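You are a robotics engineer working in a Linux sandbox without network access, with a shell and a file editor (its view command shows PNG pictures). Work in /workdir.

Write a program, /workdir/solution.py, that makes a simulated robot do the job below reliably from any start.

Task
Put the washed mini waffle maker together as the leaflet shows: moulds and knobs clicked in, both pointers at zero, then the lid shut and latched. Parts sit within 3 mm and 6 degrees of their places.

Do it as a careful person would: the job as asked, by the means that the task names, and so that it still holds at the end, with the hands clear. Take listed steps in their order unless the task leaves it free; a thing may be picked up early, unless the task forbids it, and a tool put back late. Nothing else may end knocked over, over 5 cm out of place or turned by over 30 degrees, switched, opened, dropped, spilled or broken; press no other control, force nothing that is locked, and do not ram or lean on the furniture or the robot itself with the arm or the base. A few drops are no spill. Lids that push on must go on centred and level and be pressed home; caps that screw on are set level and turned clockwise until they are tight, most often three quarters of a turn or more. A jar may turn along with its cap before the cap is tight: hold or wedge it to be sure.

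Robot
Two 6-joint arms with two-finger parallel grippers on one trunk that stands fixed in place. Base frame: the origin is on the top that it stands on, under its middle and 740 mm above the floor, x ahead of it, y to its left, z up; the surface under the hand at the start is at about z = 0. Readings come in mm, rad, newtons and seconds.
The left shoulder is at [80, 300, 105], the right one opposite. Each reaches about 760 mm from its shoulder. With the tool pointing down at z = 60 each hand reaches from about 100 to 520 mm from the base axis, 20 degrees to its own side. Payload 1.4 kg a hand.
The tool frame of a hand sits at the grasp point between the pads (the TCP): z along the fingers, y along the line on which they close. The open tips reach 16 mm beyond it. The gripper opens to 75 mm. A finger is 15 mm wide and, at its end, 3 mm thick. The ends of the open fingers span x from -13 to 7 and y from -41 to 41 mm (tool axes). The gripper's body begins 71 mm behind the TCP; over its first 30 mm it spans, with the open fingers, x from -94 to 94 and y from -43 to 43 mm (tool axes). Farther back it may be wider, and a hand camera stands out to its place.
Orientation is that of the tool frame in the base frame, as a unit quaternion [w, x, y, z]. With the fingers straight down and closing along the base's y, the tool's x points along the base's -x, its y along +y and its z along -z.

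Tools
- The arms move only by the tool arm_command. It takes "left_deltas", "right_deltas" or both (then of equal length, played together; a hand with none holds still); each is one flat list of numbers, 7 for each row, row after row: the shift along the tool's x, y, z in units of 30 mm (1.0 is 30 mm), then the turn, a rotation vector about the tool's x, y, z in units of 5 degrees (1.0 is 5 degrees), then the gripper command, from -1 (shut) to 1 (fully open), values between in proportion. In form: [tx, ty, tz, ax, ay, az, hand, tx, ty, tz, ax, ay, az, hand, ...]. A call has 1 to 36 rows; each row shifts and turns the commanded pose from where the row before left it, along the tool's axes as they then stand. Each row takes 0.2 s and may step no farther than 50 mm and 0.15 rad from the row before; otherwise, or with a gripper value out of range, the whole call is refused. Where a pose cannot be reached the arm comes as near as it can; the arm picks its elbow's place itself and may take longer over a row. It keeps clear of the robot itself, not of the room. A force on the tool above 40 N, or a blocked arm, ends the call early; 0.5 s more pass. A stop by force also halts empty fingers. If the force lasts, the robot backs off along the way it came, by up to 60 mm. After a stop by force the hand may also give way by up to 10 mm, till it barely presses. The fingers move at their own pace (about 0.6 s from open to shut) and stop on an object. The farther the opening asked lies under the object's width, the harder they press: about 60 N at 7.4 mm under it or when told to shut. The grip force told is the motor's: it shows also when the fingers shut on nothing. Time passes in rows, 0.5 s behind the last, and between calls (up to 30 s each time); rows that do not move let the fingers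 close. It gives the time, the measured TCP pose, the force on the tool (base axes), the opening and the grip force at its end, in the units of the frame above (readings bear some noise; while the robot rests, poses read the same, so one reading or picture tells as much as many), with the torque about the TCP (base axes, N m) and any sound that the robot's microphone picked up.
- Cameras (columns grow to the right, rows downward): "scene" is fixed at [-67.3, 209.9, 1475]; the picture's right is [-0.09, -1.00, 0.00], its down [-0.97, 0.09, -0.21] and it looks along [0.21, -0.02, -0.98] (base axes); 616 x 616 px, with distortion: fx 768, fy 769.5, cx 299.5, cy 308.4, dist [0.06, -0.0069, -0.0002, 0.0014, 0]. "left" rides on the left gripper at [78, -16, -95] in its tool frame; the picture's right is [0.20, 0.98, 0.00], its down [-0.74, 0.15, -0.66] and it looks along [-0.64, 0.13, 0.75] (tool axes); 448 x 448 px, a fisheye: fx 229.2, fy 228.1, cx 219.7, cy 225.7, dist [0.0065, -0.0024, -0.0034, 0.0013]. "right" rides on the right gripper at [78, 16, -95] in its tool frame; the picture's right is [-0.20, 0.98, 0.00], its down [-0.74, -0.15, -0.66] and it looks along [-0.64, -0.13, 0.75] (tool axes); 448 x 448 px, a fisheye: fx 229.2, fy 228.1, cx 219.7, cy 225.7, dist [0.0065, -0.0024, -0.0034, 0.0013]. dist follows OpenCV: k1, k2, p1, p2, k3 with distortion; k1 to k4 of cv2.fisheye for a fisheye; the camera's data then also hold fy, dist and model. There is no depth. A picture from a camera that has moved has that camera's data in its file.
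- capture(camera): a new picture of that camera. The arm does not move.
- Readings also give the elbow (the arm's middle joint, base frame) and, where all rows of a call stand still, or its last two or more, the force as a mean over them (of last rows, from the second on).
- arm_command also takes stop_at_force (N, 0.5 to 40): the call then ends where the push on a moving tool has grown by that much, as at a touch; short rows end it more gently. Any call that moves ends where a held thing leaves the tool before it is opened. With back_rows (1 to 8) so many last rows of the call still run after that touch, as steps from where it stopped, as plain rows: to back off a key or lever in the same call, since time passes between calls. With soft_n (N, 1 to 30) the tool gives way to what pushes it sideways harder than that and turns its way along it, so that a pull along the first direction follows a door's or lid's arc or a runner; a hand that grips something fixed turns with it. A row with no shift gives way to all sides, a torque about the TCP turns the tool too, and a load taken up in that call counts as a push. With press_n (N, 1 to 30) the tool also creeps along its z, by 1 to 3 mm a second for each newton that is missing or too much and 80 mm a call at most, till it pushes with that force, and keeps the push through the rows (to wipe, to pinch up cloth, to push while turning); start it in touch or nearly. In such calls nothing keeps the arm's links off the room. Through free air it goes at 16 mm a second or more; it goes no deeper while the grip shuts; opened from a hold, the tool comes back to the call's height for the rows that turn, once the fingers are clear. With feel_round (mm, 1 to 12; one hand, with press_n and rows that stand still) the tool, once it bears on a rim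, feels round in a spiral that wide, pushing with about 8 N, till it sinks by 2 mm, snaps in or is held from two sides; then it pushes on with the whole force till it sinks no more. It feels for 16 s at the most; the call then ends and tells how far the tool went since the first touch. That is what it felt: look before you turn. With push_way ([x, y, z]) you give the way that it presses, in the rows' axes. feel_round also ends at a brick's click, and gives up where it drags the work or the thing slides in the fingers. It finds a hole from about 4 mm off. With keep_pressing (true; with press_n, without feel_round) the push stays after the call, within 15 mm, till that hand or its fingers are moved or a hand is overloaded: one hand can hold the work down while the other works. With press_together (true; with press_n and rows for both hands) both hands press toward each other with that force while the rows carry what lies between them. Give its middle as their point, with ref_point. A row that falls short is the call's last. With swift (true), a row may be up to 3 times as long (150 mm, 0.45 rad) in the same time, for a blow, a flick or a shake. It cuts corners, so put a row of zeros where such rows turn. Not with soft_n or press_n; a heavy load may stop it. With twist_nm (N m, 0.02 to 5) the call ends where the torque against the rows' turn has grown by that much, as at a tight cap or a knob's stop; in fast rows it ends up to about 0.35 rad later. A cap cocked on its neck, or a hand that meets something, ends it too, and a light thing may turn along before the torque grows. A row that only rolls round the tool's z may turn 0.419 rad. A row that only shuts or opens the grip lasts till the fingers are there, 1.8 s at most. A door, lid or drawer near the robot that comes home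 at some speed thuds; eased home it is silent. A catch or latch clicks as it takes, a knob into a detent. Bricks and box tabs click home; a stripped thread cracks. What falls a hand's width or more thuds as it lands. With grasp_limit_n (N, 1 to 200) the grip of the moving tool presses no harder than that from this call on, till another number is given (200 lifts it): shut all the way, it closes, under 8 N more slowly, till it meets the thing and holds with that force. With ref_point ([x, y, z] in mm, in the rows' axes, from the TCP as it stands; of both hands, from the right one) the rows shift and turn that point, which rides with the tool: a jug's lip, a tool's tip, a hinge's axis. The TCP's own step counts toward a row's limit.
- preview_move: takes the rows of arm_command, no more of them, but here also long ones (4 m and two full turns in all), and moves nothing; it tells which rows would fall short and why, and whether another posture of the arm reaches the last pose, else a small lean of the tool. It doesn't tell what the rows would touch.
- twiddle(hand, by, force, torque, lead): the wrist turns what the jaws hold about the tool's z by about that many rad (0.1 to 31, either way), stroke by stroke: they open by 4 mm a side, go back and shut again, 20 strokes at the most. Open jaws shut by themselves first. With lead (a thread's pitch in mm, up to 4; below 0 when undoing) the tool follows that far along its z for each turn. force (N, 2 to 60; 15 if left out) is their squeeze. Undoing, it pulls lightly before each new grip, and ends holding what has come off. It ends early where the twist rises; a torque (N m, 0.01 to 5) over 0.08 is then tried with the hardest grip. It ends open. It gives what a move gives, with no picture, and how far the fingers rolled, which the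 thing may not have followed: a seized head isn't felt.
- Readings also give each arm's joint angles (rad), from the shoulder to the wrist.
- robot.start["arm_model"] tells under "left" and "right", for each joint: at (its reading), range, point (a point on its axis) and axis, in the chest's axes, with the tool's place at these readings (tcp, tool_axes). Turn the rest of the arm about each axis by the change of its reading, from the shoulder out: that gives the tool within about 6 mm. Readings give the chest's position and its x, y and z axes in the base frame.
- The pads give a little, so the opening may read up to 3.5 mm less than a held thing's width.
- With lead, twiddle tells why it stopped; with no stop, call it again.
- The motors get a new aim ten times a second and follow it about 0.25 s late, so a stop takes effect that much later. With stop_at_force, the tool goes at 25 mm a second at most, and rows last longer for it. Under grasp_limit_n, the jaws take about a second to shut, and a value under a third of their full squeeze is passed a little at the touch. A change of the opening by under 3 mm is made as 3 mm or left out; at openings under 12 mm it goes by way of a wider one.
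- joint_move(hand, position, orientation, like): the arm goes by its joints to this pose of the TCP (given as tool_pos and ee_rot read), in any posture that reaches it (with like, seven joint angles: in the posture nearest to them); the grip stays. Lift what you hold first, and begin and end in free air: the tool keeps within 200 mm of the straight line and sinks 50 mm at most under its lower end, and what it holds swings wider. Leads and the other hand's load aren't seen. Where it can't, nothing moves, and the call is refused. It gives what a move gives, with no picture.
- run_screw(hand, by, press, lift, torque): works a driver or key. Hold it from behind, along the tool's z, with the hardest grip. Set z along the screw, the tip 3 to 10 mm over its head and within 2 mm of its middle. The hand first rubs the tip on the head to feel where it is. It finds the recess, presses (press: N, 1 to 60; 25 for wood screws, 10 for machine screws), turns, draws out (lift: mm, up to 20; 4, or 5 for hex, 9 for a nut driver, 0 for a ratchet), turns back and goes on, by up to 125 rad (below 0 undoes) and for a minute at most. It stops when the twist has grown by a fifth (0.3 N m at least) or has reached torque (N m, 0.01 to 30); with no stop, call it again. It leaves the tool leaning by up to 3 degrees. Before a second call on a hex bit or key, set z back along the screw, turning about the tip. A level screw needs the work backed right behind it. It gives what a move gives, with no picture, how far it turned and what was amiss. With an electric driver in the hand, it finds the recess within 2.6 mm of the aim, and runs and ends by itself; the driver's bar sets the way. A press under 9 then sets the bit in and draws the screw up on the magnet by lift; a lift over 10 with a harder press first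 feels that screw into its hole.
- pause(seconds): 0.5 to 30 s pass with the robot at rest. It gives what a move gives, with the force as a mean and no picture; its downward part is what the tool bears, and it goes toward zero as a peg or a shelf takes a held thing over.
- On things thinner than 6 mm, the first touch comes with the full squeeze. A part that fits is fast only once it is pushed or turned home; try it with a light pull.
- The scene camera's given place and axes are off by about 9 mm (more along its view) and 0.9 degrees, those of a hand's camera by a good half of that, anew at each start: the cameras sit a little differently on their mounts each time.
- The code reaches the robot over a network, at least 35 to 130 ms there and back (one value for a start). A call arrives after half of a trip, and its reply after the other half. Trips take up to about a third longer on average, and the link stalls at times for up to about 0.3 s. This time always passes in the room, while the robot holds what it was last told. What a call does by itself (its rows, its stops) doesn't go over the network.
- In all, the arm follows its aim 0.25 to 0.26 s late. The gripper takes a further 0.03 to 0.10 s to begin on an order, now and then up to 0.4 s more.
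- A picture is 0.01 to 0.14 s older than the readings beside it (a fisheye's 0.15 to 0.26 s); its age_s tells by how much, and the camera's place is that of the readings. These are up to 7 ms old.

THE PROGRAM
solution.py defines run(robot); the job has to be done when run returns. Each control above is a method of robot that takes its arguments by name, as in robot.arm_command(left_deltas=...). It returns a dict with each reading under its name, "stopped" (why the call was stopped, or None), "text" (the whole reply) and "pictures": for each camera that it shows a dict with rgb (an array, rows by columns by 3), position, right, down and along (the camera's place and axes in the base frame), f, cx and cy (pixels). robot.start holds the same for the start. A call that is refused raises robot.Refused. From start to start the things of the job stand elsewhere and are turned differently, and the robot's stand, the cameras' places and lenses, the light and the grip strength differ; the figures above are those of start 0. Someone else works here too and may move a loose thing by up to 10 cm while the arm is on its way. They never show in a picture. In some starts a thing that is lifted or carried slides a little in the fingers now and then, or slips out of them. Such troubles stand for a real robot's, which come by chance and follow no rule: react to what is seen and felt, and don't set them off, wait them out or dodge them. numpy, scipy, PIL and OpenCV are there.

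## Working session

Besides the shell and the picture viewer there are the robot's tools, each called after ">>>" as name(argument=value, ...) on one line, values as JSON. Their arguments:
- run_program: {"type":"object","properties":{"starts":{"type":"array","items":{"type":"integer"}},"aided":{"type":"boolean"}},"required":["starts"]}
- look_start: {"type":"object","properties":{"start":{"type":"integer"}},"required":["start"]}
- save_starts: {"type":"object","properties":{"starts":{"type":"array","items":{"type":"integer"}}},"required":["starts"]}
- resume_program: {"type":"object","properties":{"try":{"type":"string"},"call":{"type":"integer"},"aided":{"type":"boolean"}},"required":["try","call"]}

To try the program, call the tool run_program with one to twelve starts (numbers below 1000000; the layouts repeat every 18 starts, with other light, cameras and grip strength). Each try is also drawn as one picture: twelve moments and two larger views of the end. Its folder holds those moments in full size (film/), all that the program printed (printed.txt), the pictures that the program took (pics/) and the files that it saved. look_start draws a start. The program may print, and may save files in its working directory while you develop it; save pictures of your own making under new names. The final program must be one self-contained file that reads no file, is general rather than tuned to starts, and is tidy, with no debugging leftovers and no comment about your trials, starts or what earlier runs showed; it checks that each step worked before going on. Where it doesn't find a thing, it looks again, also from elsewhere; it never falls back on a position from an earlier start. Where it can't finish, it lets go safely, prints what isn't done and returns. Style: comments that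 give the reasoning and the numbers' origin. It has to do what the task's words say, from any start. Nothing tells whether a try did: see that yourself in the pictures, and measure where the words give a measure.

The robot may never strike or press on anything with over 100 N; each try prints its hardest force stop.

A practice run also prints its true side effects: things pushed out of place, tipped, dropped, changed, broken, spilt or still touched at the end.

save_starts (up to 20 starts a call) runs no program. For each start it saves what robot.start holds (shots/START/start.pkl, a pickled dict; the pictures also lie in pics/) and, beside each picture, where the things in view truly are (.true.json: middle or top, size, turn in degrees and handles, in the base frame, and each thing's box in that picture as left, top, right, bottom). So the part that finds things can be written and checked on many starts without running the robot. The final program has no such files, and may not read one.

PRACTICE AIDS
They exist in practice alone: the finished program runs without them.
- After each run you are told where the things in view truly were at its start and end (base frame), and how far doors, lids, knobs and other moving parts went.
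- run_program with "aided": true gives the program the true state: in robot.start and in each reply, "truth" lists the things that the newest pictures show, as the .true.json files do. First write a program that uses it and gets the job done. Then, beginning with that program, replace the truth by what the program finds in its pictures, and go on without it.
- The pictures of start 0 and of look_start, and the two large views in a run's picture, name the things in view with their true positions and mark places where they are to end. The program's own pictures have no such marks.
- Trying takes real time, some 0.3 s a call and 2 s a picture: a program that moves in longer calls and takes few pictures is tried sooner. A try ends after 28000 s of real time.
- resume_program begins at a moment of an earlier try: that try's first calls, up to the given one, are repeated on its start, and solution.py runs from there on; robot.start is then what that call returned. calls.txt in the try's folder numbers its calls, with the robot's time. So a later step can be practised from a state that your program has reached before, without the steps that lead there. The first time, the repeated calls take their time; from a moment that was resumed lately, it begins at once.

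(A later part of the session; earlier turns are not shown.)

```bash
cd /workdir && cat src/50_parts.py src/60_room.py
```

```text
# --------------------------------------------------------------------------- the parts
# A part's frame: origin in the middle of its underside, z up. A trough is long in y, and a knob's
# pointer lies along x, so that each part is in place when it has its seat's frame.

MOULD_TOP, MOULD_FOOT = (rectangle(26.8, 26.8, z, 1, BRIGHTER, 6, 6) for z in (14, 0))
MOULD_HOLLOW = circle(24.75, 14, 1, BRIGHTER, 28)
MOULD_STUDS = np.vstack([moved(shift(x, y), rectangle(2.4, 2.4, 11.9, 1, DARKER, 0.6))
                         for x in (-18, -6, 6, 18) for y in (-18, -6, 6, 18) if abs(x) + abs(y) < 30])
TROUGH_MOUTH = rectangle(9.85, 33.05, 15, 1, BRIGHTER, 3, 4)
CUP_MOUTH = circle(11.75, 16, 1, BRIGHTER, 24)
KNOB_TOP, KNOB_FOOT = circle(13.15, 17.1, 1, EITHER, 24), circle(13.5, 0, 1, EITHER, 24)
KNOB_POINTER = np.vstack([edge((1.5, 1.45 * s, 18.2), (12, 1.45 * s, 18.2), (0, s, 0), BRIGHTER, 2.5)
                          for s in (1, -1)])


def mould_marks(eye):
    """A mould is darker than what is round it, and its walls are darker than its top."""
    top, wall = MOULD_TOP.copy(), facing(MOULD_TOP, eye)
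    top[wall > 0, 9] = DARKER
    outward = np.hstack([MOULD_STUDS[:, :6], MOULD_STUDS[:, :3] * [1, 1, 0] / 18])
    studs = (facing(MOULD_STUDS, eye) > 0.25) & (facing(outward, eye) < 0.3)
    return np.vstack([top[(wall < 0) | (wall > 0.2)], MOULD_FOOT[wall > 0.05],
                      MOULD_HOLLOW[facing(MOULD_HOLLOW, eye) < -0.1], MOULD_STUDS[studs]])


def knob_marks(eye):
    return np.vstack([KNOB_TOP, KNOB_FOOT[facing(KNOB_FOOT, eye) > 0.2], KNOB_POINTER])


class Kind:
    """A kind of part: half its size in plan, its height, the turn after which it looks the same
    (0 if round), its marks as seen from an eye, and whether it clicks into its seat."""

    def __init__(self, name, half, height, period, marks, clicks):
        self.name, self.half, self.height, self.period = name, np.array(half), height, period
        self.marks, self.clicks = marks, clicks
        self.rounding = half[0] if period in (0, 360) else 3.0


MOULD = Kind("mould", (27, 27), 14, 90, mould_marks, True)
TROUGH = Kind("drip trough", (11, 34), 15, 180, lambda eye: TROUGH_MOUTH, False)
CUP = Kind("corner cup", (13, 13), 16, 0, lambda eye: CUP_MOUTH, False)
HEAT = Kind("heat knob", (13.5, 13.5), 18, 360, knob_marks, True)
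TIMER = Kind("timer knob", (13.5, 13.5), 18, 360, knob_marks, True)


SURE = 0.55                 # a part's weight from half its marks at 170 mm, or all at 340 mm


class Part:
    """A part at a pose; its weight says how well it has been seen there."""

    def __init__(self, kind, pose, weight=0.0):
        self.kind, self.pose, self.weight = kind, pose, weight

    def solid(self, base=np.eye(4), grow=0.0):
        x, y = self.kind.half + grow
        return solid(base @ self.pose, (-x, x), (-y, y), (0, self.kind.height + grow), self.kind.rounding + grow)

    def outline(self):
        """Points round its underside."""
        if self.kind.period in (0, 360):
            return carry(self.pose, circle(self.kind.half[0], 0, 1, 0, 12)[:, :3])
        return carry(self.pose, rectangle(*self.kind.half, 0, 1, 0, -1, 7)[:, :3])


def part_sight(view, camera, kind, pose, solids=()):
    local = inv(pose) @ camera
    marks = kind.marks(local[:3, 3])
    return view, camera, marks[view.shows(local, marks[:, :3]) & ~hidden(solids, camera[:3, 3], carry(pose, marks[:, :3]))]


def fit_part(view, kind, guess, solids=(), reaches=(5, 3, 2, 2), sink=1.5):
    """Fit a part that stands level; sink is the doubt (mm) about the height that it stands at."""
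    camera = view.camera
    spread = (8, 8, sink, 0.3, 0.3, 10 if kind.period else 0.1)
    return Fit(lambda pose: [part_sight(view, camera, kind, pose, solids)], guess, spread, reaches)


def colours(view, camera, pose, points):
    return view.sample(view.rgb, view.project(camera, carry(pose, points))[None], cv2.INTER_LINEAR)[0].astype(float)


def pointer_of(view, camera, pose):
    """Direction of the darkest ray on a knob's top, how much darker it is than the rest of the
    top, and how uneven that rest is (both as logarithms)."""
    angles = np.radians(np.arange(0, 360, 5))
    rays = np.array([[r * np.cos(a), r * np.sin(a), 18] for a in angles for r in (4, 6, 8, 10)])
    light = np.log(colours(view, camera, pose, rays).max(1) + 10).reshape(len(angles), -1)
    best = light.mean(1).argmin()
    rest = np.abs(wrap(np.degrees(angles - angles[best]))) > 40
    return np.degrees(angles[best]), np.median(np.median(light[rest], 0) - light[best]), light[rest].std()


def confirm(view, kind, guess, solids):
    """The part that a candidate really is, or None. Colours are taken against the surroundings,
    so that the light and the camera's cast drop out."""
    camera, (x, y), grid = view.camera, kind.half, np.linspace(-0.6, 0.6, 5)
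    inner = np.log(colours(view, camera, guess, [[a * x, b * y, kind.height] for a in grid for b in grid]) + 5)
    outer = np.log(colours(view, camera, guess, rectangle(x + 7, y + 7, kind.height / 2, 1, 0, 4, 5)[:, :3]) + 5)
    tint = np.median(inner, 0) - np.percentile(outer, 70, axis=0)
    warmth, on_table = tint[0] - tint[2], guess[2, 3] < 10
    if kind is TIMER:
        turn, dark, uneven = pointer_of(view, camera, guess)
        if dark < 0.2 or uneven > 0.15:
            return None
        kind, guess = HEAT if warmth > 0.5 else TIMER, guess @ spin(z=turn)
    elif abs(warmth) > 0.3 or (kind is MOULD and on_table and tint.mean() > -0.5):
        return None
    elif kind is CUP and inner.mean(1).std() < 0.15:        # bright steel always shows a glint
        return None
    fit = fit_part(view, kind, guess, solids, sink=3)
    whole = len(kind.marks(carry(inv(fit.pose), camera[:3, 3])))
    if fit.share < (0.55 if kind is MOULD else 0.68) or fit.count < (0.4 if kind is CUP else 0.45) * whole:
        return None
    if kind is TROUGH:      # any two long edges look like its sides, so both ends have to show
        ends = fit.marks[fit.hits, 7]
        if min((ends > 0.5).sum(), (ends < -0.5).sum()) < 2:
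            return None
    if kind.period == 360:
        turn, dark, uneven = pointer_of(view, camera, fit.pose)
        if abs(wrap(turn)) > 12 or dark < 0.3 or uneven > 0.08:
            return None
    distance = np.linalg.norm(fit.pose[:3, 3] - camera[:3, 3])
    return Part(kind, flat(*fit.pose[:2, 3], yaw_of(fit.pose), fit.pose[2, 3]), (fit.count / whole * 250 / distance) ** 2)


def find_parts(view, solids, z=0.0):
    """The parts that a view shows upright at height z. Large ones come first, since their details
    resemble small ones."""
    eye, parts, taken = view.camera[:3, 3], [], []
    order = [MOULD, TIMER, TROUGH, CUP]
    for kind, guess, _ in sorted(candidates(view, z), key=lambda found: (order.index(found[0]), -found[2])):
        top = carry(guess, [[0, 0, kind.height]])
        if hidden(np.array(taken), eye, top)[0] or hidden(solids, eye, Part(kind, guess).outline() + [0, 0, 15]).mean() > 0.6:
            continue
        part = confirm(view, kind, guess, solids)
        if part:
            parts.append(part)
            taken.append(part.solid(grow=8))
    return parts


def candidates(view, z=0.0):
    """Places where the edges seen from above resemble a part's top: (kind, pose, score)."""
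    camera, step = view.camera, 1.5
    points, pixels = plan_view(view, camera, camera[:2, 3], 1.7 * (camera[2, 3] - z - 15), z + 15, step)
    plan = cv2.GaussianBlur(view.sample(np.log(view.gray + 10), pixels, cv2.INTER_LINEAR), (0, 0), 0.7)
    seen = view.shows(camera, points)
    gx, gy = np.gradient(plan)
    size = np.hypot(gx, gy) + 1e-6
    # Every clear edge counts alike, however strong: shadows and glints change contrast a lot.
    strength = seen / (size + 0.025)
    signed = [gx * strength, gy * strength]
    unsigned = [(gx * gx - gy * gy) / size * strength, 2 * gx * gy / size * strength]
    shapes = [(MOULD, 10, np.vstack([rectangle(27, 27, 0, 1, 0, 5, 1.5), circle(24.2, 0, 1, 0, 100)]), 0.3),
              (TROUGH, 6, rectangle(10.2, 33.2, 0, 1, 0, 2, 1.5), 0.45),
              (CUP, 1, circle(12.1, 0, 1, 0, 100), 0.45), (TIMER, 360, circle(13.3, 0, 1, 0, 100), 0.3)]
    found = []
    for kind, turn, outline, least in shapes:
        yaws, scores = range(0, max(kind.period, 1), turn), []
        for yaw in yaws:
            marks = moved(spin(z=yaw), outline)
            reach = int(np.hypot(*kind.half) / step) + 2
            cells, (nx, ny) = np.round(marks[:, :2] / step).astype(int) + reach, marks[:, 6:8].T
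            pairs = zip(unsigned, (nx * nx - ny * ny, 2 * nx * ny)) if kind is TIMER else zip(signed, (nx, ny))
            score = 0
            for image, values in pairs:
                pattern = np.zeros((2 * reach + 1,) * 2, np.float32)
                np.add.at(pattern, (cells[:, 0], cells[:, 1]), values / len(marks))
                score = score + cv2.filter2D(image.astype(np.float32), -1, pattern)
            scores.append(score)
        best, which = np.max(scores, 0), np.argmax(scores, 0)
        for i, j in np.argwhere((best > least) & (best == cv2.dilate(best, np.ones((13, 13))))):
            found.append((kind, flat(*points[i, j, :2], yaws[which[i, j]], z), best[i, j]))
    return found


# --------------------------------------------------------------------------- the room
# The hand as points with a radius, in the tool's axes. The radii hold a margin that grows with the
# distance from the fingertips, which is all that the camera guides.

# Sections of a finger: z, x of its sloping front edge (the back edge is at 7), thickness, margin.
FINGER = np.array([(x, y, z, margin) for z, front, thick, margin in (
    (16, -3, 3, 0), (11, -8, 3.7, 0), (6, -13, 4.5, 0), (-3, -21, 6, 1), (-12, -30, 8, 2), (-24, -41, 14, 3),
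    (-35, -51, 19, 4), (-47, -85, 28, 5), (-64, -85, 28, 5)) for x in np.linspace(front, 7, 3) for y in (0, thick)])
PALM = np.array([(x, y, z, 6) for x in (-94, -60, -26, 8) for y in (-43, 0, 43) for z in (-62, -82)] +
                [(-44, 0, z, 36) for z in (-100, -130, -160)] +         # the roll joint's housing
                [(85, -16, -95, 23), (50, -16, -95, 18)])               # the camera and its stalk


def hinged(angle):
    """How the lid has moved, in the maker's frame, when it is raised by this angle (180 is shut)."""
    return HINGE @ spin(x=-angle) @ inv(HINGE)


def arm_points(arm, q, opening):
    """Points (x, y, z, radius) of the hand and of the wrist, whose motor stands out 90 mm."""
    pose, axes, points = arm.kin.chain(q + arm.offsets)
    finger = FINGER + [0, opening / 2, 0, 0]
    hand = np.vstack([finger, finger * [1, -1, 1, 1], PALM])
    middle = points[5] + axes[5] * ((points[4] - points[5]) @ axes[5])
    ring = [middle + 90 * axes[4] + 32 * (np.cos(a) * axes[3] + np.sin(a) * np.cross(axes[4], axes[3]))
            for a in np.arange(8) * np.pi / 4]
    places = np.vstack([carry(pose, hand[:, :3]), ring, points[3], (points[2] + points[3]) / 2])
    return np.column_stack([carry(arm.base, places), np.r_[hand[:, 3], [6] * 8, 48, 40]])


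class Room:
    """What is known of the surroundings, to keep the arm clear of them."""

    def __init__(self, foot):
        self.maker, self.lid = None, 0.0
        self.loose, self.seated = [], []        # in the base frame and in the maker's
        self.rightmost = np.inf                 # right of all parts lie other people's things
        self.gap = None                         # the middle of the gap between the leaflets
        # The table, the robot's mast, and the arm's own foot, from which the robot keeps the hand.
        self.fixed = [solid(np.eye(4), (-900, 900), (-900, 900), (-99, 0)),
                      solid(np.eye(4), (-50, 50), (-50, 50), (0, 400), 50),
                      solid(shift(*foot), (-72, 72), (-72, 72), (30, 150), 72)]

    def add_wall(self, y, slope):
        self.fixed.append(solid(flat(self.maker[0, 3], y, np.degrees(slope)), (-900, 900), (-2, 300), (0, 900)))

    def add_leaflets(self, x, left_end, right_start):
        """Two leaflets on deep stands, in one plane with a gap between."""
        self.gap = np.array([x, (left_end + right_start) / 2])
        for ys in ((left_end - 4, 900), (-900, right_start + 4)):
            self.fixed.append(solid(shift(x) @ spin(y=LEAN), (-5, 250), ys, (-140, 305)))

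    def maker_solids(self, pose, lid=None):
        turned = pose @ hinged(self.lid if lid is None else lid)
        return [solid(pose, (-151, 104), (-77, 77), (0, 38), 10),           # the base
                solid(pose, (-90, 98), (-105, -78), (20, 56)),              # the hinge
                solid(pose, (-148, -108), (-15, 15), (38, 56)),             # the latch
                solid(turned, (-102, 102), (-260.5, -105), (5, 37), 10),
                solid(turned, (-112, -100), (-198, -169), (26, 32)),        # the lid's tab
                solid(turned, (-21, 21), (-294, -258), (20, 33))]           # its handle

    def seated_solids(self, pose):
        return [part.solid(pose @ hinged(self.lid if part.pose[1, 3] < HINGE[1, 3] else 0)) for part in self.seated]

    def solids(self, without=None):
        rows = self.fixed + [part.solid() for part in self.loose if part is not without and part.weight > SURE]
        if self.maker is not None:
            rows += self.maker_solids(self.maker) + self.seated_solids(self.maker)
        return np.array(rows)


def clearance(arm, q, opening, solids, held=None):
    """Least distance of the arm, and of the part in its fingers, from the solids, less the margins."""
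    points = arm_points(arm, q, opening)
    if held is not None:
        outline = carry(arm.model(q), held.outline())
        points = np.vstack([points, np.column_stack([outline, np.zeros(len(outline))])])
    return (distances(solids, points[:, :3]) - points[:, 3]).min()
```

```bash
cd /workdir && cat src/70_plan.py
```

```text
# --------------------------------------------------------------------------- planning

SEAT_Z = 37.0               # a seated part's underside
TIP = shift(2, 0, 16)       # the middle of the fingertips' ends, in the tool's axes
# The leaflet's steps 2 to 6. Far seats come first, so that parts don't hide them from the camera.
SEATS = ([(MOULD, shift(35 * x, 35 * y, SEAT_Z)) for x, y in CORNERS] +
         [(MOULD, LID_SEATS @ shift(35 * x, 35 * y, SEAT_Z)) for x, y in CORNERS] +
         [(TROUGH, shift(84 * x, 0, SEAT_Z)) for x in (1, -1)] +
         [(CUP, shift(84 * x, 57.8 * y, SEAT_Z)) for y in (-1, 1) for x in (1, -1)] +
         [(HEAT, shift(-130, 46.6, SEAT_Z + 1)), (TIMER, shift(-130, -46.6, SEAT_Z + 1))])
PITCHES = (5, 10, 0, 15, -5, 20, -10, 24, -15, 28, -20)
HOVER = 15.0                # height of the last look before a descent
ROOMY = 5.0                 # more clearance than this is worth nothing


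def grasp(heading, pitch):
    """The tool's pose in a part's frame. The fingertips stay 6 mm over the underside, since
    the seats' rims come up to 4."""
    tips = 6 + 5 * abs(np.sin(np.radians(pitch)))
    return tool_down((0, 0, tips), heading, pitch) @ inv(TIP)


def posture_cost(arm, pose, opening, solids):
    """How cramped it is to settle over a pose and go down to it; inf if that can't be done."""
    q = arm.joints(pose, 0.1)
    if q is None:
        return np.inf
    least = clearance(arm, q, opening, solids)
    if least > 0:
        back = arm.above(q, HOVER) + BACK_OFF + APPROACH * DEAD_BAND
        least = min(least, clearance(arm, back, opening, solids) + 3)
    if least <= 0:
        return np.inf
    return 4 * max(ROOMY - least, 0) + 3 * abs(q[5]) + 40 * max(0.2 - arm.kin.room(q), 0)


class Plan:
    """A way to take a part to its seat: the grasp, and the part's poses at both ends. A part that
    looks the same after a turn may be turned so at either end."""

    def __init__(self, cost=np.inf, grip=None, width=0.0, turn=0.0, goal=None):
        self.cost, self.grip, self.width, self.turn, self.goal = cost, grip, width, turn, goal


def plan_move(arm, room, part, seat, instead_of=None):
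    kind, solids, best = part.kind, room.solids(without=instead_of), Plan()
    turns = np.arange(0, 360, kind.period or 15)
    headings = {180: (0, 90), 360: range(0, 360, 10)}.get(kind.period, (0,))
    for pitch in PITCHES:
        # The camera looks down by 49 degrees less the pitch; a flat view measures badly.
        cost = abs(pitch - 5) * 0.4 + max(pitch - 20, 0)
        for heading in headings:
            if cost >= best.cost:
                break
            grip, width = grasp(heading, pitch), 2 * kind.half[0 if heading == 90 else 1]
            take, turn = min((posture_cost(arm, part.pose @ spin(z=turn) @ grip, min(width + 12, 75), solids), turn)
                             for turn in turns)
            if cost + take < best.cost:
                put, goal = min((posture_cost(arm, room.maker @ seat @ spin(z=turn) @ grip, width + 8, solids), turn)
                                for turn in turns)
                if cost + take + put < best.cost:
                    best = Plan(cost + take + put, grip, width, turn, seat @ spin(z=goal))
    return best


def polar(arm, place):
    """Distance and direction of a place from the arm's foot."""
    x, y = place[:2] - arm.foot
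    return np.hypot(x, y), np.degrees(np.arctan2(y, x))


def viewpoints(arm, room, place, height=70.0):
    """Joint angles from which the camera sees a place well, past the open fingers; best first."""
    solids, (radius, azimuth) = room.solids(), polar(arm, place)
    aim = carry(flat(*arm.foot, azimuth), (max(radius, 165), 0, 0))     # the hand can't come nearer to its foot
    blockers = np.array(room.fixed[3:] + room.maker_solids(room.maker))
    for short in (0, 50, 100, 160):
        for swing, pitch in itertools.product((0, -35, 35, -70, 70, -100, 100), (5, 20, -15)):
            pose = flat(*aim[:2], azimuth + swing, place[2]) @ tool_down((-short - 10, 0, height + short / 3), 0, pitch)
            q = arm.joints(pose)
            if (q is not None and min(clearance(arm, at, 75, solids) for at in (q, q + BACK_OFF)) > 8
                    and not hidden(blockers, carry(pose, arm.mount[:3, 3]), place[None] + [0, 0, 16])[0]):
                yield q


def plan_drag(arm, room, part, good):
    """A way to slide a part with the shut fingertips in its hollow, to where good(part) holds:
    the tool's pose at the start and the shift, or None. The tips may lean any way, so they get
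    at parts that the open fingers don't."""
    others = room.solids(without=part)
    radius, azimuth = polar(arm, part.pose[:3, 3])
    depth = {MOULD: 10, TROUGH: 6, CUP: 7}.get(part.kind, part.kind.height)
    spots = [(0, 0)] + {TROUGH: [(0, 22), (0, -22)], CUP: [(6, 0), (-6, 0), (0, 6), (0, -6)]}.get(part.kind, [])
    rim = part.outline() + [0, 0, part.kind.height / 2]
    now = min(distances(others[3:], rim).min(), 4) - 0.5
    poses = []
    for (x, y), lean, roll in itertools.product(spots, range(-36, 55, 6), (0, 45, -45, 75, -75, 105, -105)):
        pose = tool_down(carry(part.pose, (x, y, depth)), azimuth, lean) @ spin(z=roll) @ inv(TIP)
        cost = posture_cost(arm, pose, 0, others)
        if cost < np.inf:
            poses.append((cost + abs(lean) + np.hypot(x, y), len(poses), pose))
    for length, swing in itertools.product(range(30, 241, 30), (0, 20, -20, 45, -45, 70, -70, 100, -100)):
        heading = np.radians(azimuth + swing + 180 * (radius > 300))
        way = length * np.array([np.cos(heading), np.sin(heading), 0])
        shares = np.linspace(0, 1, length // 15 + 1)[1:]
        there = Part(part.kind, shift(*way) @ part.pose)
        if (not 190 < polar(arm, there.pose[:3, 3])[0] < 500 or there.pose[1, 3] < room.rightmost - 10 or
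                distances(others[3:], rim + way).min() < 15 or
                min(distances(others[3:], rim + way * share).min() for share in shares) < now):
            continue
        for _, _, pose in sorted(poses)[:12]:
            if all(posture_cost(arm, shift(*way * share) @ pose, 0, others) < np.inf for share in shares):
                if good(there):
                    return pose, way
                break
    return None
```

```bash
cd /workdir && cat src/80_job.py; cat dev/h.py dev/w.py dev/build.py dev/ed.py
```

```text
# --------------------------------------------------------------------------- the job

CRUISE = 105.0              # the tool's height on the way: a held part clears the maker by 25 mm
FIRM = 200                  # the pads hold by friction of 0.4, so a push of 25 N needs the full grip
GENTLE = 20
# Places to look from, high over whatever lies on the table: distance and direction from the arm's
# foot, swing of the heading, pitch, height, opening. The openings differ for calibrate_mount.
SURVEY = [(210, 20, 0, -15, 135, 50), (175, -10, 80, 0, 125, 75), (210, -35, 0, -15, 135, 75), (230, -60, 0, 0, 135, 25),
          (250, -78, 0, 0, 135, 75), (410, -68, 0, 0, 135, 50), (470, -45, 45, 0, 150, 0),
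          (490, -32, -20, 0, 160, 0), (380, -42, 0, 0, 135, 75), (260, 4, -4, 3, 130, 75)]
# Places to look at the maker from, in its frame: place, heading, pitch.
MAKER_VIEWS = [((0, -40, 130), 0, 12), ((-170, -50, 120), 15, 0), ((-60, -75, 120), -65, 0),
               ((-30, -190, 110), 55, 0), ((10, -130, 170), 10, 25)]


def note(*words):
    pass


class Job:
    def __init__(self, robot):
        self.arm = Arm(robot, "left")
        self.room = Room(self.arm.foot)
        self.held = None            # the part in the fingers, in the tool's frame
        self.pulled = 0.0           # how far the maker has been drawn from the wall

    # ---- getting about

    def go(self, q, tolerance=np.inf, height=CRUISE):
        """Travel to q at a safe height. Where the direct way is tight, the wrist does its turning
        at a hub in front of the foot."""
        arm, solids = self.arm, self.room.solids()
        up, down = arm.column(arm.q, height), arm.column(q + BACK_OFF, height)
        hub = arm.joints(tool_down((*(arm.foot + [280, -60]), CRUISE + 20), -12, 10))
        hubs = [np.r_[hub[:4], end[4:]] for end in (up[-1], down[-1])]
        best = (-np.inf, None)
        for stations in ([], hubs[:1], hubs[1:], hubs, [hub]):
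            path = arm.across([up[-1], *stations, down[-1]], height)
            free = [clearance(arm, at, max(arm.opening, arm.width), solids, self.held) for at in [up[-1]] + path]
            best = max(best, (min(free), path), key=lambda option: option[0])
            if min(free) >= min(10, free[0] - 0.5, free[-1] - 0.5):
                best = (min(free), path)
                break
        arm.settle(q, tolerance, up[1:] + best[1] + down[-2::-1])

    def reach(self, pose):
        q = self.arm.joints(pose, 0.03)
        if q is None:
            raise Trouble("the arm does not reach (%.0f, %.0f, %.0f)" % tuple(pose[:3, 3]))
        return q

    def look_from(self, place, heading, pitch):
        """A view from a pose, with more pitch if it takes that to reach; None if there's no room."""
        for extra in range(0, 30, 3):
            q = self.arm.joints(tool_down(place, heading, pitch + extra))
            if q is not None and clearance(self.arm, q, 75, self.room.solids(), self.held) > 8:
                self.go(q)
                return self.arm.look()
        return None

    def survey(self):
        views = []
        for radius, azimuth, swing, pitch, z, opening in SURVEY:
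            self.arm.opening = opening if self.held is None else self.arm.opening
            place = carry(flat(*self.arm.foot, azimuth), (radius, 0, z))
            views.append(self.look_from(place, azimuth + swing, pitch))
        return [view for view in views + [self.look_into_gap()] if view]

    def look_into_gap(self):
        if self.room.gap is not None:
            self.arm.opening = 75
            return self.look_from((*(self.room.gap - [15, 0]), 125), -15, 12)

    # ---- getting to know the place

    def explore(self):
        arm, room = self.arm, self.room
        arm.sync()
        views = self.survey()
        calibrate_mount(arm, views)
        room.maker = self.find_maker(views[-1])
        for _ in range(3):      # a maker that is moved meanwhile spoils the round
            near, sightings = [], []
            for place, heading, pitch in MAKER_VIEWS:
                view = self.look_from(carry(room.maker, place), yaw_of(room.maker) + heading, pitch)
                fit = view and Fit(lambda pose: [maker_sight(view, pose)], room.maker, (20, 20, 20, 5, 5, 5),
                                   (10, 6, 4, 3, 2, 2))
                if view and fit.share < 0.7:
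                    fit = search_maker(view)
                if view and fit.share > 0.6:
                    near.append(view)
                    sightings.append((view.q, inv(fit.pose) @ view.camera))
                    room.maker, error = calibrate_arm(arm, sightings)
            note("calibrated", len(sightings), error)
            if len(sightings) > 2 and error < 2:
                break
        else:
            raise Trouble("the views of the maker do not agree")
        _, self.wall, slope = find_wall(views + near, room.maker)
        room.add_wall(self.wall, slope)
        room.add_leaflets(*find_leaflets(views + near, room.maker, self.wall))
        note("maker", room.maker[:2, 3], yaw_of(room.maker), "wall", self.wall)
        for view in filter(None, views + near + [self.look_into_gap()]):
            self.take_stock(view)
        note(*[(part.kind.name[:4], *part.pose[:2, 3].round(), round(part.weight, 1)) for part in room.loose])

    def find_maker(self, view):
        """Search for the maker in this view, and else from other places over the bench."""
        for x, y in ((330, 340), (380, 250), (280, 380), (300, 200)):
            fit = view and search_maker(view, self.room.seated, self.held)
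            if fit and fit.share > 0.55 and fit.count > 60:
                return flat(*fit.pose[:2, 3], yaw_of(fit.pose))
            view = self.look_from((x, y, 130), 0, 3)
        raise Trouble("the waffle maker is not to be seen")

    def sight_maker(self, view):
        """The maker's pose as this view has it, or None if it isn't where it was. What is left of
        the arm's errors is the same for the maker and the fingers, so it drops out."""
        room = self.room
        fit = Fit(lambda pose: [maker_sight(view, pose, room.seated, self.held)], room.maker, (6, 6, 3, 1, 1, 1.5),
                  (10, 6, 4, 3, 2, 2))
        note("  maker", fit.share, fit.count, to_six(inv(room.maker) @ fit.pose) * [1, 1, 1, 57, 57, 57], fit.error[:3])
        if fit.share < 0.5 or fit.count < 30:
            return None
        room.maker = flat(*fit.pose[:2, 3], yaw_of(fit.pose))
        return fit.pose

    def take_stock(self, view, fresh=False):
        """Add what a view shows to the list of loose parts. A fresh view outweighs older ones."""
        room = self.room
        blockers = np.array(room.fixed[1:] + room.maker_solids(room.maker) + room.seated_solids(room.maker))
        found = find_parts(view, blockers)
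        for part in room.loose if fresh else ():     # what should show and doesn't, has gone
            rim = part.outline() + [0, 0, part.kind.height]
            if (all(gap(part.pose, other.pose) > 25 for other in found) and view.shows(view.camera, rim).all() and
                    gap(part.pose, view.camera) < 170 and not hidden(blockers, view.camera[:3, 3], rim).any()):
                part.weight = min(part.weight / 3, 1.0)
        for part in found:
            if part.weight > SURE:
                room.rightmost = min(room.rightmost, part.pose[1, 3])
            rivals = [other for other in room.loose if distances(other.solid()[None], part.pose[None, :3, 3])[0] < 10
                      or distances(part.solid()[None], other.pose[None, :3, 3])[0] < 10]
            for other in rivals:
                if other.kind is part.kind:
                    if other.weight > 2 * part.weight and not (fresh and part.weight > 0.8):
                        part.pose = other.pose
                    part.weight += other.weight
            if all(other.kind is part.kind or other.weight < part.weight or fresh and part.weight > 0.8
                   for other in rivals):
                room.loose = [other for other in room.loose if other not in rivals] + [part]
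        return [part for part in found if part in room.loose]

    def inspect(self, part):
        """Look at a part from close by, from up to two sides. If it isn't there, it is struck off."""
        self.arm.opening = 75
        last = None
        for q in viewpoints(self.arm, self.room, part.pose[:3, 3]):
            if last is not None and abs(q[5] - last[5]) < 0.8:
                continue
            self.go(q)
            for seen in self.take_stock(self.arm.look(), fresh=True):
                if seen.kind is part.kind and gap(seen.pose, part.pose) < 30:
                    return seen
            if last is not None:
                break
            last = q
        self.room.loose = [other for other in self.room.loose if other is not part]
        return None

    # ---- one part

    def choose(self, kind, seat):
        """A loose part of this kind that has just been seen, and a plan for it."""
        arm, room = self.arm, self.room
        searches, tried = 0, []
        for _ in range(12):
            # Those by the lid's handle come first, then those that lie handy; faint finds are last.
            handle = room.maker @ shift(y=-295)
            parts = sorted((part for part in room.loose if part.kind is kind and
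                            all(gap(part.pose, pose) > 20 for pose in tried)),
                           key=lambda part: (part.weight < SURE, gap(part.pose, handle) > 70,
                                             abs(polar(arm, part.pose[:3, 3])[0] - 330)))
            if not parts:
                if searches == 1:
                    break
                searches += 1
                for view in self.survey():
                    self.take_stock(view, fresh=True)
                continue
            part = next((part for part in parts if part.weight > SURE and plan_move(arm, room, part, seat).grip is not None),
                        parts[0])
            part = self.inspect(part)
            if part is None:
                continue
            plan = plan_move(arm, room, part, seat)
            if plan.grip is not None:
                return part, plan
            drag = plan_drag(arm, room, part, lambda there: plan_move(arm, room, there, seat, part).grip is not None)
            if drag:
                self.drag(part, *drag)
            else:
                tried.append(part.pose)
        return None, None

    def refit(self, part):
        """Measure a part again from where the hand hovers; returns how far it was off."""
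        room, view = self.room, self.arm.look()
        fit = fit_part(view, part.kind, part.pose, np.array(room.maker_solids(room.maker)), (12, 8, 5, 3, 2, 2))
        note("  refit", fit.share, fit.count, to_six(inv(part.pose) @ fit.pose) * [1, 1, 1, 57, 57, 57])
        if fit.share < 0.5 or fit.count < 7:
            raise Trouble("the %s is not seen under the hand" % part.kind.name)
        off, part.pose = gap(part.pose, fit.pose), flat(*fit.pose[:2, 3], yaw_of(fit.pose), fit.pose[2, 3])
        return off

    def drag(self, part, pose, way):
        arm = self.arm
        note("drag", part.kind.name, part.pose[:2, 3], way)
        offset = inv(part.pose) @ pose
        arm.opening = 0
        self.go(arm.above(self.reach(pose), 35), 2)
        self.refit(part)
        q = self.reach(part.pose @ offset)
        arm.settle(arm.above(q, 25), 1)
        arm.descend(q)
        start, length = carry(arm.pose, TIP[:3, 3]), np.linalg.norm(way)
        for _ in range(8):
            left = length - (carry(arm.pose, TIP[:3, 3]) - start) @ way / length
            note("  left", left, carry(arm.pose, TIP[:3, 3])[2] - part.pose[2, 3], arm.force)
            if left < 5 or arm.press(3, way * min(left, 60) / length, int(min(left, 60) / 6) + 2)["stopped"]:
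                break
        part.pose = shift(*(carry(arm.pose, TIP[:3, 3]) - start)[:2]) @ part.pose
        arm.rise(25)

    def pick(self, part, plan):
        arm, kind = self.arm, part.kind
        offset = spin(z=plan.turn) @ plan.grip
        arm.opening = min(plan.width + 12, 75)
        self.go(arm.above(self.reach(part.pose @ offset), 25), 2)
        for _ in range(3):
            off = self.refit(part)
            q = self.reach(part.pose @ offset)
            arm.settle(arm.above(q, 25), 1)
            if off < 5:
                break
        if arm.descend(q)["stopped"]:
            raise Trouble("the fingers met something over the %s" % kind.name)
        held = Part(kind, inv(arm.pose) @ part.pose @ spin(z=plan.turn))
        arm.grip(0, 6, grasp_limit_n=FIRM if kind.clicks else GENTLE)
        note("  gripped", arm.width, to_six(inv(plan.grip @ held.pose)) * [1, 1, 1, 57, 57, 57])
        if abs(arm.width + 1 - plan.width) > 3.5:
            raise Trouble("the fingers closed to %.1f mm on the %s" % (arm.width, kind.name))
        self.held, self.source = held, part.pose @ offset
        self.room.loose.remove(part)

    def sight_held(self, view):
        """Measure how the part sits in the fingers: it may slide and tip between the pads."""
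        arm, held = self.arm, self.held
        fit = Fit(lambda pose: [part_sight(view, arm.mount, held.kind, pose)], held.pose, (3, 3, 1.5, 1.5, 1.5, 2),
                  (8, 5, 3, 2, 2))
        note("  held", fit.share, fit.count, to_six(inv(held.pose) @ fit.pose) * [1, 1, 1, 57, 57, 57])
        if fit.share < 0.4:
            raise Trouble("the %s is not seen in the fingers" % held.kind.name)
        held.pose = fit.pose

    def line_up(self, goal):
        """Bring the held part HOVER over its seat; returns the joint angles that seat it and the
        maker's pose."""
        arm, room = self.arm, self.room
        self.go(arm.above(self.reach(room.maker @ goal @ inv(self.held.pose)), 35), 3)
        for _ in range(6):
            view = arm.look()
            self.sight_held(view)
            maker = self.sight_maker(view)
            if maker is None:
                room.maker = self.find_maker(view)
                self.go(arm.above(self.reach(room.maker @ goal @ inv(self.held.pose)), 35), 3)
                continue
            q = self.reach(maker @ goal @ inv(self.held.pose))
            miss = to_six(inv(arm.model(arm.above(q, HOVER))) @ arm.pose)
            miss = max(np.linalg.norm(miss[:3]), 40 * np.linalg.norm(miss[3:]))     # 40 mm: a part's corner
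            if miss > 0.7:
                arm.settle(arm.above(q, HOVER), 0.6 if miss < 10 else 1.5)
            if miss < 4:
                return q, maker
        raise Trouble("the %s does not come to rest over its seat" % self.held.kind.name)

    def put(self, plan):
        arm, kind = self.arm, self.held.kind
        for attempt in range(4):
            q, maker = self.line_up(plan.goal)
            snaps = arm.snaps
            arm.descend(q)

            def offset():
                return to_six(inv(maker @ plan.goal) @ arm.pose @ self.held.pose) * [1, 1, 1, 57, 57, 57]
            note("  down", offset())
            for force in (12, 20, 25, 30) if kind.clicks else (6,):
                if arm.snaps == snaps:
                    arm.press(force)
                    note("  press", force, offset(), arm.snaps - snaps)
            if arm.snaps > snaps if kind.clicks else offset()[2] < 2:
                break
            arm.rise(HOVER)
        else:
            raise Trouble("the %s does not go into its seat" % kind.name)
        if kind.clicks:
            arm.press(3)        # or the fingers would shoot down as they open
        arm.grip(plan.width + 8)
        self.held = None
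        self.room.seated.append(Part(kind, plan.goal))
        arm.rise(25)

    def install(self, kind, seat):
        for _ in range(4):
            try:
                part, plan = self.choose(kind, seat)
                if part is None:
                    break
                note(kind.name, seat[:2, 3], "from", part.pose[:2, 3], "cost", plan.cost, "pitch", np.degrees(np.arccos(-plan.grip[2, 2])))
                self.pick(part, plan)
                self.put(plan)
                return
            except Trouble as trouble:
                print("trying again:", trouble)
                self.recover()
        raise Trouble("a %s is not in its seat" % kind.name)

    def recover(self):
        arm = self.arm
        if self.held is not None and arm.width < self.held.kind.half[0]:
            self.held = None
        if self.held is None:
            arm.grip(min(arm.width + 8, 75))
        if arm.pose[2, 3] < 80:
            arm.rise(25)
        else:
            arm.sync()
        if self.held is not None:
            raise Trouble("still holding")


"""dev harness: records pictures, notes and resumable states"""
import sys,pickle,time,traceback,inspect; sys.path.insert(0,'/workdir')
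import core
from core import *
np.set_printoptions(precision=1,suppress=True,linewidth=200)
def getkind(n): return {k.name:k for k in (MOULD,TROUGH,CUP,HEAT,TIMER)}[n]
Kind.__reduce__=lambda s:(getkind,(s.name,))
class Count:
    def __init__(s,r,n=0): s.r=r; s.n=n; s.start=r.start; s.Refused=r.Refused; s.truth=None
    def __getattr__(s,k):
        f=getattr(s.r,k)
        def g(**a):
            s.n+=1; out=f(**a)
            if out.get('truth'): s.truth=out['truth']
            if k=='capture': s.pic=out['pictures'][a['camera']]
            if out.get('stopped'): note('  STOP',out['stopped'][:120])
            h=[l for l in out['text'].split('\n') if 'heard' in l and 'snap' not in l]
            if h: note('  SOUND',h)
            return out
        return g
LOG=[]; NOTES=open('notes.txt','w'); J=None
def fmt(w): return '%.2f'%w if isinstance(w,(float,np.floating)) else ('('+' '.join(map(fmt,w))+')' if isinstance(w,tuple) else str(w))
def note(*w): print(J.arm.robot.n if J else 0,'p%d'%(len(LOG)-1),*map(fmt,w),file=NOTES,flush=True)
core.note=note
def state(j):
    r=j.arm.robot; j.arm.robot=None; rep=j.arm.reply; j.arm.reply={k:v for k,v in rep.items() if k!='pictures'}
    try: return pickle.dumps(j)
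    finally: j.arm.robot=r
_look=Arm.look
def look(s):
    v=_look(s); LOG.append((inspect.stack()[1].function+'<'+inspect.stack()[2].function,s.robot.pic,state(J),s.robot.truth)); return v
Arm.look=look
def mark(j,tag):
    open('s%d.pkl'%j.arm.robot.n,'wb').write(state(j)); note('STATE',tag,'t',j.arm.reply.get('t'))
def start(robot,resume=None):
    global J
    if resume:
        J=pickle.load(open('/workdir/runs/%s/s%d.pkl'%resume,'rb')); J.arm.robot=Count(robot,resume[1])
    else: J=Job(Count(robot))
    return J
def session(robot,body,resume=None):
    j=start(robot,resume); t0=time.time()
    try: body(j)
    except Exception: print(traceback.format_exc()[-700:])
    pickle.dump(LOG,open('log.pkl','wb')); print('real %.0f cpu %.0f pics %d'%(time.time()-t0,time.process_time(),len(LOG)))
"""offline access to harness logs"""
import sys,os; sys.path.insert(0,'/workdir/dev'); os.environ.setdefault('OMP_NUM_THREADS','1')
_d=os.getcwd(); os.chdir('/tmp'); import h; os.chdir(_d)
from u import *
import core
core.note=lambda *w: print(*map(h.fmt,w))
class Run:
    def __init__(s,name): s.L=pickle.load(open(f'/workdir/runs/{name}/log.pkl','rb')); s.name=name
    def __len__(s): return len(s.L)
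    def __getitem__(s,i):
        tag,pic,st,tr=s.L[i]; j=pickle.loads(st); v=View(j.arm,pic); v.tag=tag; v.truth=tr; v.job=j; return v
def sheet(run,ix,cols=4,size=340,half=None):
    R=Run(run) if isinstance(run,str) else run; ims=[]
    for i in ix:
        v=R[i]; im=cv2.resize(draw(v,k=1),(size,size)) if half is None else crop(v,v.arm.mount,np.array([0,0,25.]),half,size)
        cv2.putText(im,'%d %s'%(i,v.tag),(3,14),0,.45,(0,255,255)); ims.append(im)
    save('/workdir/v/a.png',ims,cols)
if __name__=='__main__':
    sheet(sys.argv[1],[int(a) for a in sys.argv[5:]],int(sys.argv[2]),int(sys.argv[3]),int(sys.argv[4]) or None)
import glob,sys
s=''.join(open(f).read() for f in sorted(glob.glob('/workdir/src/*.py'))).rstrip()+'\n'
open('/workdir/core.py','w').write(s)
if len(sys.argv)>1: open('/workdir/solution.py','w').write(s)
def sub(f,*pairs):
    p='/workdir/src/'+f; s=open(p).read()
    for a,b in zip(pairs[::2],pairs[1::2]):
        assert s.count(a)==1,(s.count(a),a); s=s.replace(a,b)
    open(p,'w').write(s)
def between(f,a,b,new):
    p='/workdir/src/'+f; s=open(p).read(); i=s.index(a); k=s.index(b,i) if b else len(s); open(p,'w').write(s[:i]+new+s[k:])
```

```bash
cd /workdir; cat solution.py; cat dev/u.py; cat dev/t32.py; ls runs | tail -12; ls dev
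```

```text
import sys; sys.path.insert(0,'/workdir/dev')
from h import *
def body(j):
    for k,s in SEATS[len(j.room.seated):]:
        j.install(k,s); mark(j,k.name)
    for place,heading,pitch in MAKER_VIEWS: j.look_from(carry(j.room.maker,place),yaw_of(j.room.maker)+heading,pitch)
    mark(j,'all')
def run(robot): session(robot,body,('027_start27',267))
import sys,pickle,glob,time; sys.path.insert(0,'/workdir')
from core import *
np.set_printoptions(precision=2,suppress=True,linewidth=170)
class Fake:
    def __init__(s,start): s.start=start
def draw(view,sights=(),k=2,gam=.7):
    im=cv2.resize((255*(view.rgb/255.)**gam).astype(np.uint8),None,fx=k,fy=k,interpolation=cv2.INTER_CUBIC)
    for s in sights:
        cam,m=s[0],s[1]; hits=s[2] if len(s)>2 and len(s[2])==len(m) else np.ones(len(m),bool)
        for u,h in zip(view.project(cam,m[:,:3]),hits): cv2.circle(im,tuple((((u+.5)*k-.5)*16).astype(int).tolist()),16,(0,255,0) if h else (255,0,255),-1,cv2.LINE_AA,4)
    return np.ascontiguousarray(im[::-1,::-1])
def save(f,ims,cols=None):
    if isinstance(ims,list):
        cols=cols or len(ims); ims=list(ims)
        while len(ims)%cols: ims.append(ims[0]*0)
        ims=np.vstack([np.hstack(ims[i:i+cols]) for i in range(0,len(ims),cols)])
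    cv2.imwrite(f,ims[...,::-1])
def load(f):
    L=pickle.load(open(f,'rb')); arm=Arm(Fake(L['start']),'left'); arm.offsets,arm.base,arm.mount=L['cal']; V=[]
    for tag,r,p,t in L['log']:
        arm.read(r); v=View(arm,p); v.tag=tag; v.truth=t; V.append(v)
    return L,arm,V
def crop(view,cam,pt,half=40,size=320,sights=(),gam=.7):
    u=view.project(cam,pt); k=size/(2*half)
    A=np.array([[-k,0,size/2+k*u[0]],[0,-k,size/2+k*u[1]]])
    im=cv2.warpAffine((255*(view.rgb/255.)**gam).astype(np.uint8),A,(size,size),flags=cv2.INTER_CUBIC)
    for s in sights:
        c,m=s[0],s[1]; hits=s[2] if len(s)>2 and len(s[2])==len(m) else np.ones(len(m),bool)
        for p,h in zip(view.project(c,m[:,:3]),hits): cv2.circle(im,tuple(((A@np.r_[p,1])*16).astype(int).tolist()),24,(0,255,0) if h else (255,0,255),-1,cv2.LINE_AA,4)
    return im
from u import *
import json,multiprocessing as mp
NM={'mini mould':MOULD,'drip trough':TROUGH,'corner cup':CUP,'heat knob':HEAT,'timer knob':TIMER}
sets=[f'runs/009_start{s}' for s in (0,4,7,10)]+[f'runs/013_start{s}' for s in (18,19,20,21,23,24,27,29,30,34)]
exec(open('dev/t28.py').read().split("sets=")[0].split("from u import *")[1])
def work(f):
    L,arm,V=load(f+'/log.pkl'); W=L['W']; _,wy,sl=find_wall(V,W); _,lx,y1,y2,_=find_leaflets(V,W,wy); t0=time.time()
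    room=Room(arm.foot); room.maker=W; room.add_wall(wy,sl); room.add_leaflets(lx,y1,y2)
    for t in V[-1].truth+[t for w in V for t in w.truth]+list(L['start']['truth']):
        if t['name'] in NM:
            P=L['G']@flat(*t['centre'][:2],t['yaw']+90)
            if all(gap(P,p.pose)>25 for p in room.loose) and sum(p.kind is NM[t['name']] for p in room.loose)<sum(k is NM[t['name']] for k,_ in SEATS): room.loose.append(Part(NM[t['name']],P))
    out='%s w%.0f y%.0f: '%(f[-2:],wy-W[1,3],yaw_of(W))
    for k,seat in SEATS:
        C=sorted([p for p in room.loose if p.kind is k],key=lambda p:abs(np.hypot(*(p.pose[:2,3]-arm.foot))-300))
        if not C: out+='? '; room.seated.append(Part(k,seat)); continue
        for p in C:
            pl=plan_move(arm,room,p,seat)
            if pl.cost<np.inf: break
        if pl.cost==np.inf:
            p=C[0]; r=np.hypot(*(p.pose[:2,3]-arm.foot)); room.loose.remove(p); p=Part(k,flat(230,150,-20)); keep=room.loose; room.loose=[p]; pl=plan_move(arm,room,p,seat); room.loose=keep+[p]; out+='D%.0f:'%r
        room.loose.remove(p); room.seated.append(Part(k,seat))
        if pl.cost==np.inf: out+='X '; continue
        T=pl.goal@pl.grip; out+='%.0f/%.0f '%(np.degrees(np.arcsin(T[2,0]*-1)),np.degrees(np.arctan2(-T[0,1],T[1,1])))
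    return out+'%.0fs'%(time.time()-t0)
for o in mp.Pool(2).map(work,sets): print(o)
019_start29
020_start29
021_start29
022_start29
023_start29
024_start29
025_start15
025_start17
026_start27
026_start35
027_start27
028_start27
__pycache__
a1.pkl
a2.pkl
aba.py
aba2.py
aba3.py
aba4.py
aba5.py
ba.py
ba2.py
build.py
c0.pkl
c1.pkl
crop.py
ed.py
edge.py
g1.pkl
gba.py
h.py
kin.py
latchW.pkl
latchcams.pkl
m.py
mont.py
p1.pkl
plot.py
r29.pkl
r30.pkl
show.py
sol35.py
t1.py
t10.py
t11.py
t12.py
t13.py
t14.py
t15.py
t16.py
t17.py
t18.py
t19.py
t2.py
t20.py
t21.py
t22.py
t23.py
t24.py
t25.py
t26.py
t27.py
t28.py
t29.py
t3.py
t30.py
t31.py
t32.py
t33.py
t34.py
t35.py
t4.py
t5.py
t6.py
t7.py
t8.py
t9.py
u.py
vis.py
w.py
x.py
```

View /workdir/start0/pics/000_scene.png

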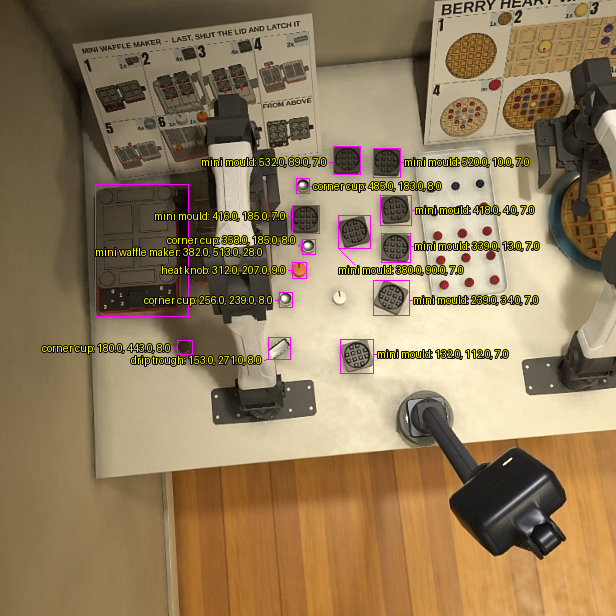

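```bash
cd /workdir && ls runs/020_start29 runs/024_start29 shots | head -80; cat runs/020_start29/printed.txt | cut -c1-200 | head -60
```

```text
runs/020_start29:
calls.txt
film
film.png
log.pkl
pics
printed.txt
s3.pkl
solution.py

runs/024_start29:
calls.txt
film
film.png
log.pkl
pics
printed.txt
solution.py

shots:
0
1
10
11
12
13
14
15
16
17
2
3
4
5
6
7
8
9
[ 0.   0.   0.4  2.7  7.1 11.2 14.1 16.  17.4 17.9 18.  18.  17.9 16.8 11.9  4.2  0.5  0. ]
42.2 
17.5 x 1.6 r -0.2 a 13.5 [-1.5  0.1 -9.5] 41.8 
     [('mini waff', [388.0, 476.0, 28.0], -92.0, 0)]
35.0 x 1.5 r 0.7 a 30.0 [ 2.8 -3.3 -6.4] 41.8 
     [('mini waff', [388.0, 476.0, 28.0], -92.0, 0)]
52.5 x -10.6 r 5.0 a 45.5 [ 1.8 -6.3 -5.7] 42.5 
     [('mini waff', [386.0, 472.0, 28.0], -95.0, 0)]
70.0 x -17.4 r 6.4 a 58.9 [ 4.1 -8.8 -3.5] 43.7 
     [('mini waff', [384.0, 470.0, 29.0], -96.0, 1), ('waffle ma', [391.0, 311.0, 115.0], None, None)]
87.5 x -18.2 r 5.2 a 72.6 [  0.1 -10.1   0. ] 45.1 
     [('mini waff', [384.0, 470.0, 30.0], -96.0, 1), ('waffle ma', [391.0, 329.0, 133.0], None, None)]
105.0 x -11.3 r 1.5 a 89.4 [ -8.  -13.1   2. ] 49.2 
     [('mini waff', [385.0, 470.0, 28.0], -96.0, 0)]
122.5 x -8.8 r 3.9 a 106.2 [ 0.1 -5.5 17.8] 49.6 
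     [('mini waff', [383.0, 475.0, 28.0], -94.0, 0)]
140.0 x -5.6 r 5.8 a 139.9 [0.  1.5 5.7] 45.1 
     [('mini waff', [382.0, 478.0, 28.0], -92.0, 0), ('waffle ma', [405.0, 442.0, 135.0], None, None)]
157.5 x -4.1 r 10.4 a 158.3 [8.3 4.7 3.9] 42.2 
     [('mini waff', [382.0, 478.0, 28.0], -92.0, 0), ('waffle ma', [406.0, 466.0, 116.0], None, None)]
175.0 x -3.4 r 14.0 a 168.4 [ 7.6  5.2 19. ] 41.8 
     [('mini waff', [382.0, 478.0, 28.0], -92.0, 0), ('waffle ma', [406.0, 476.0, 103.0], None, None)]
[-0.3  2.2  9. ] heard: thud
[{'name': 'mini waffle maker', 'centre': [382.0, 478.0, 28.0], 'size': [177.0, 256.0, 55.0], 'yaw': -92.0, 'tilt': 0, 'foot_top_z': [0.0, 56.0]}]
```

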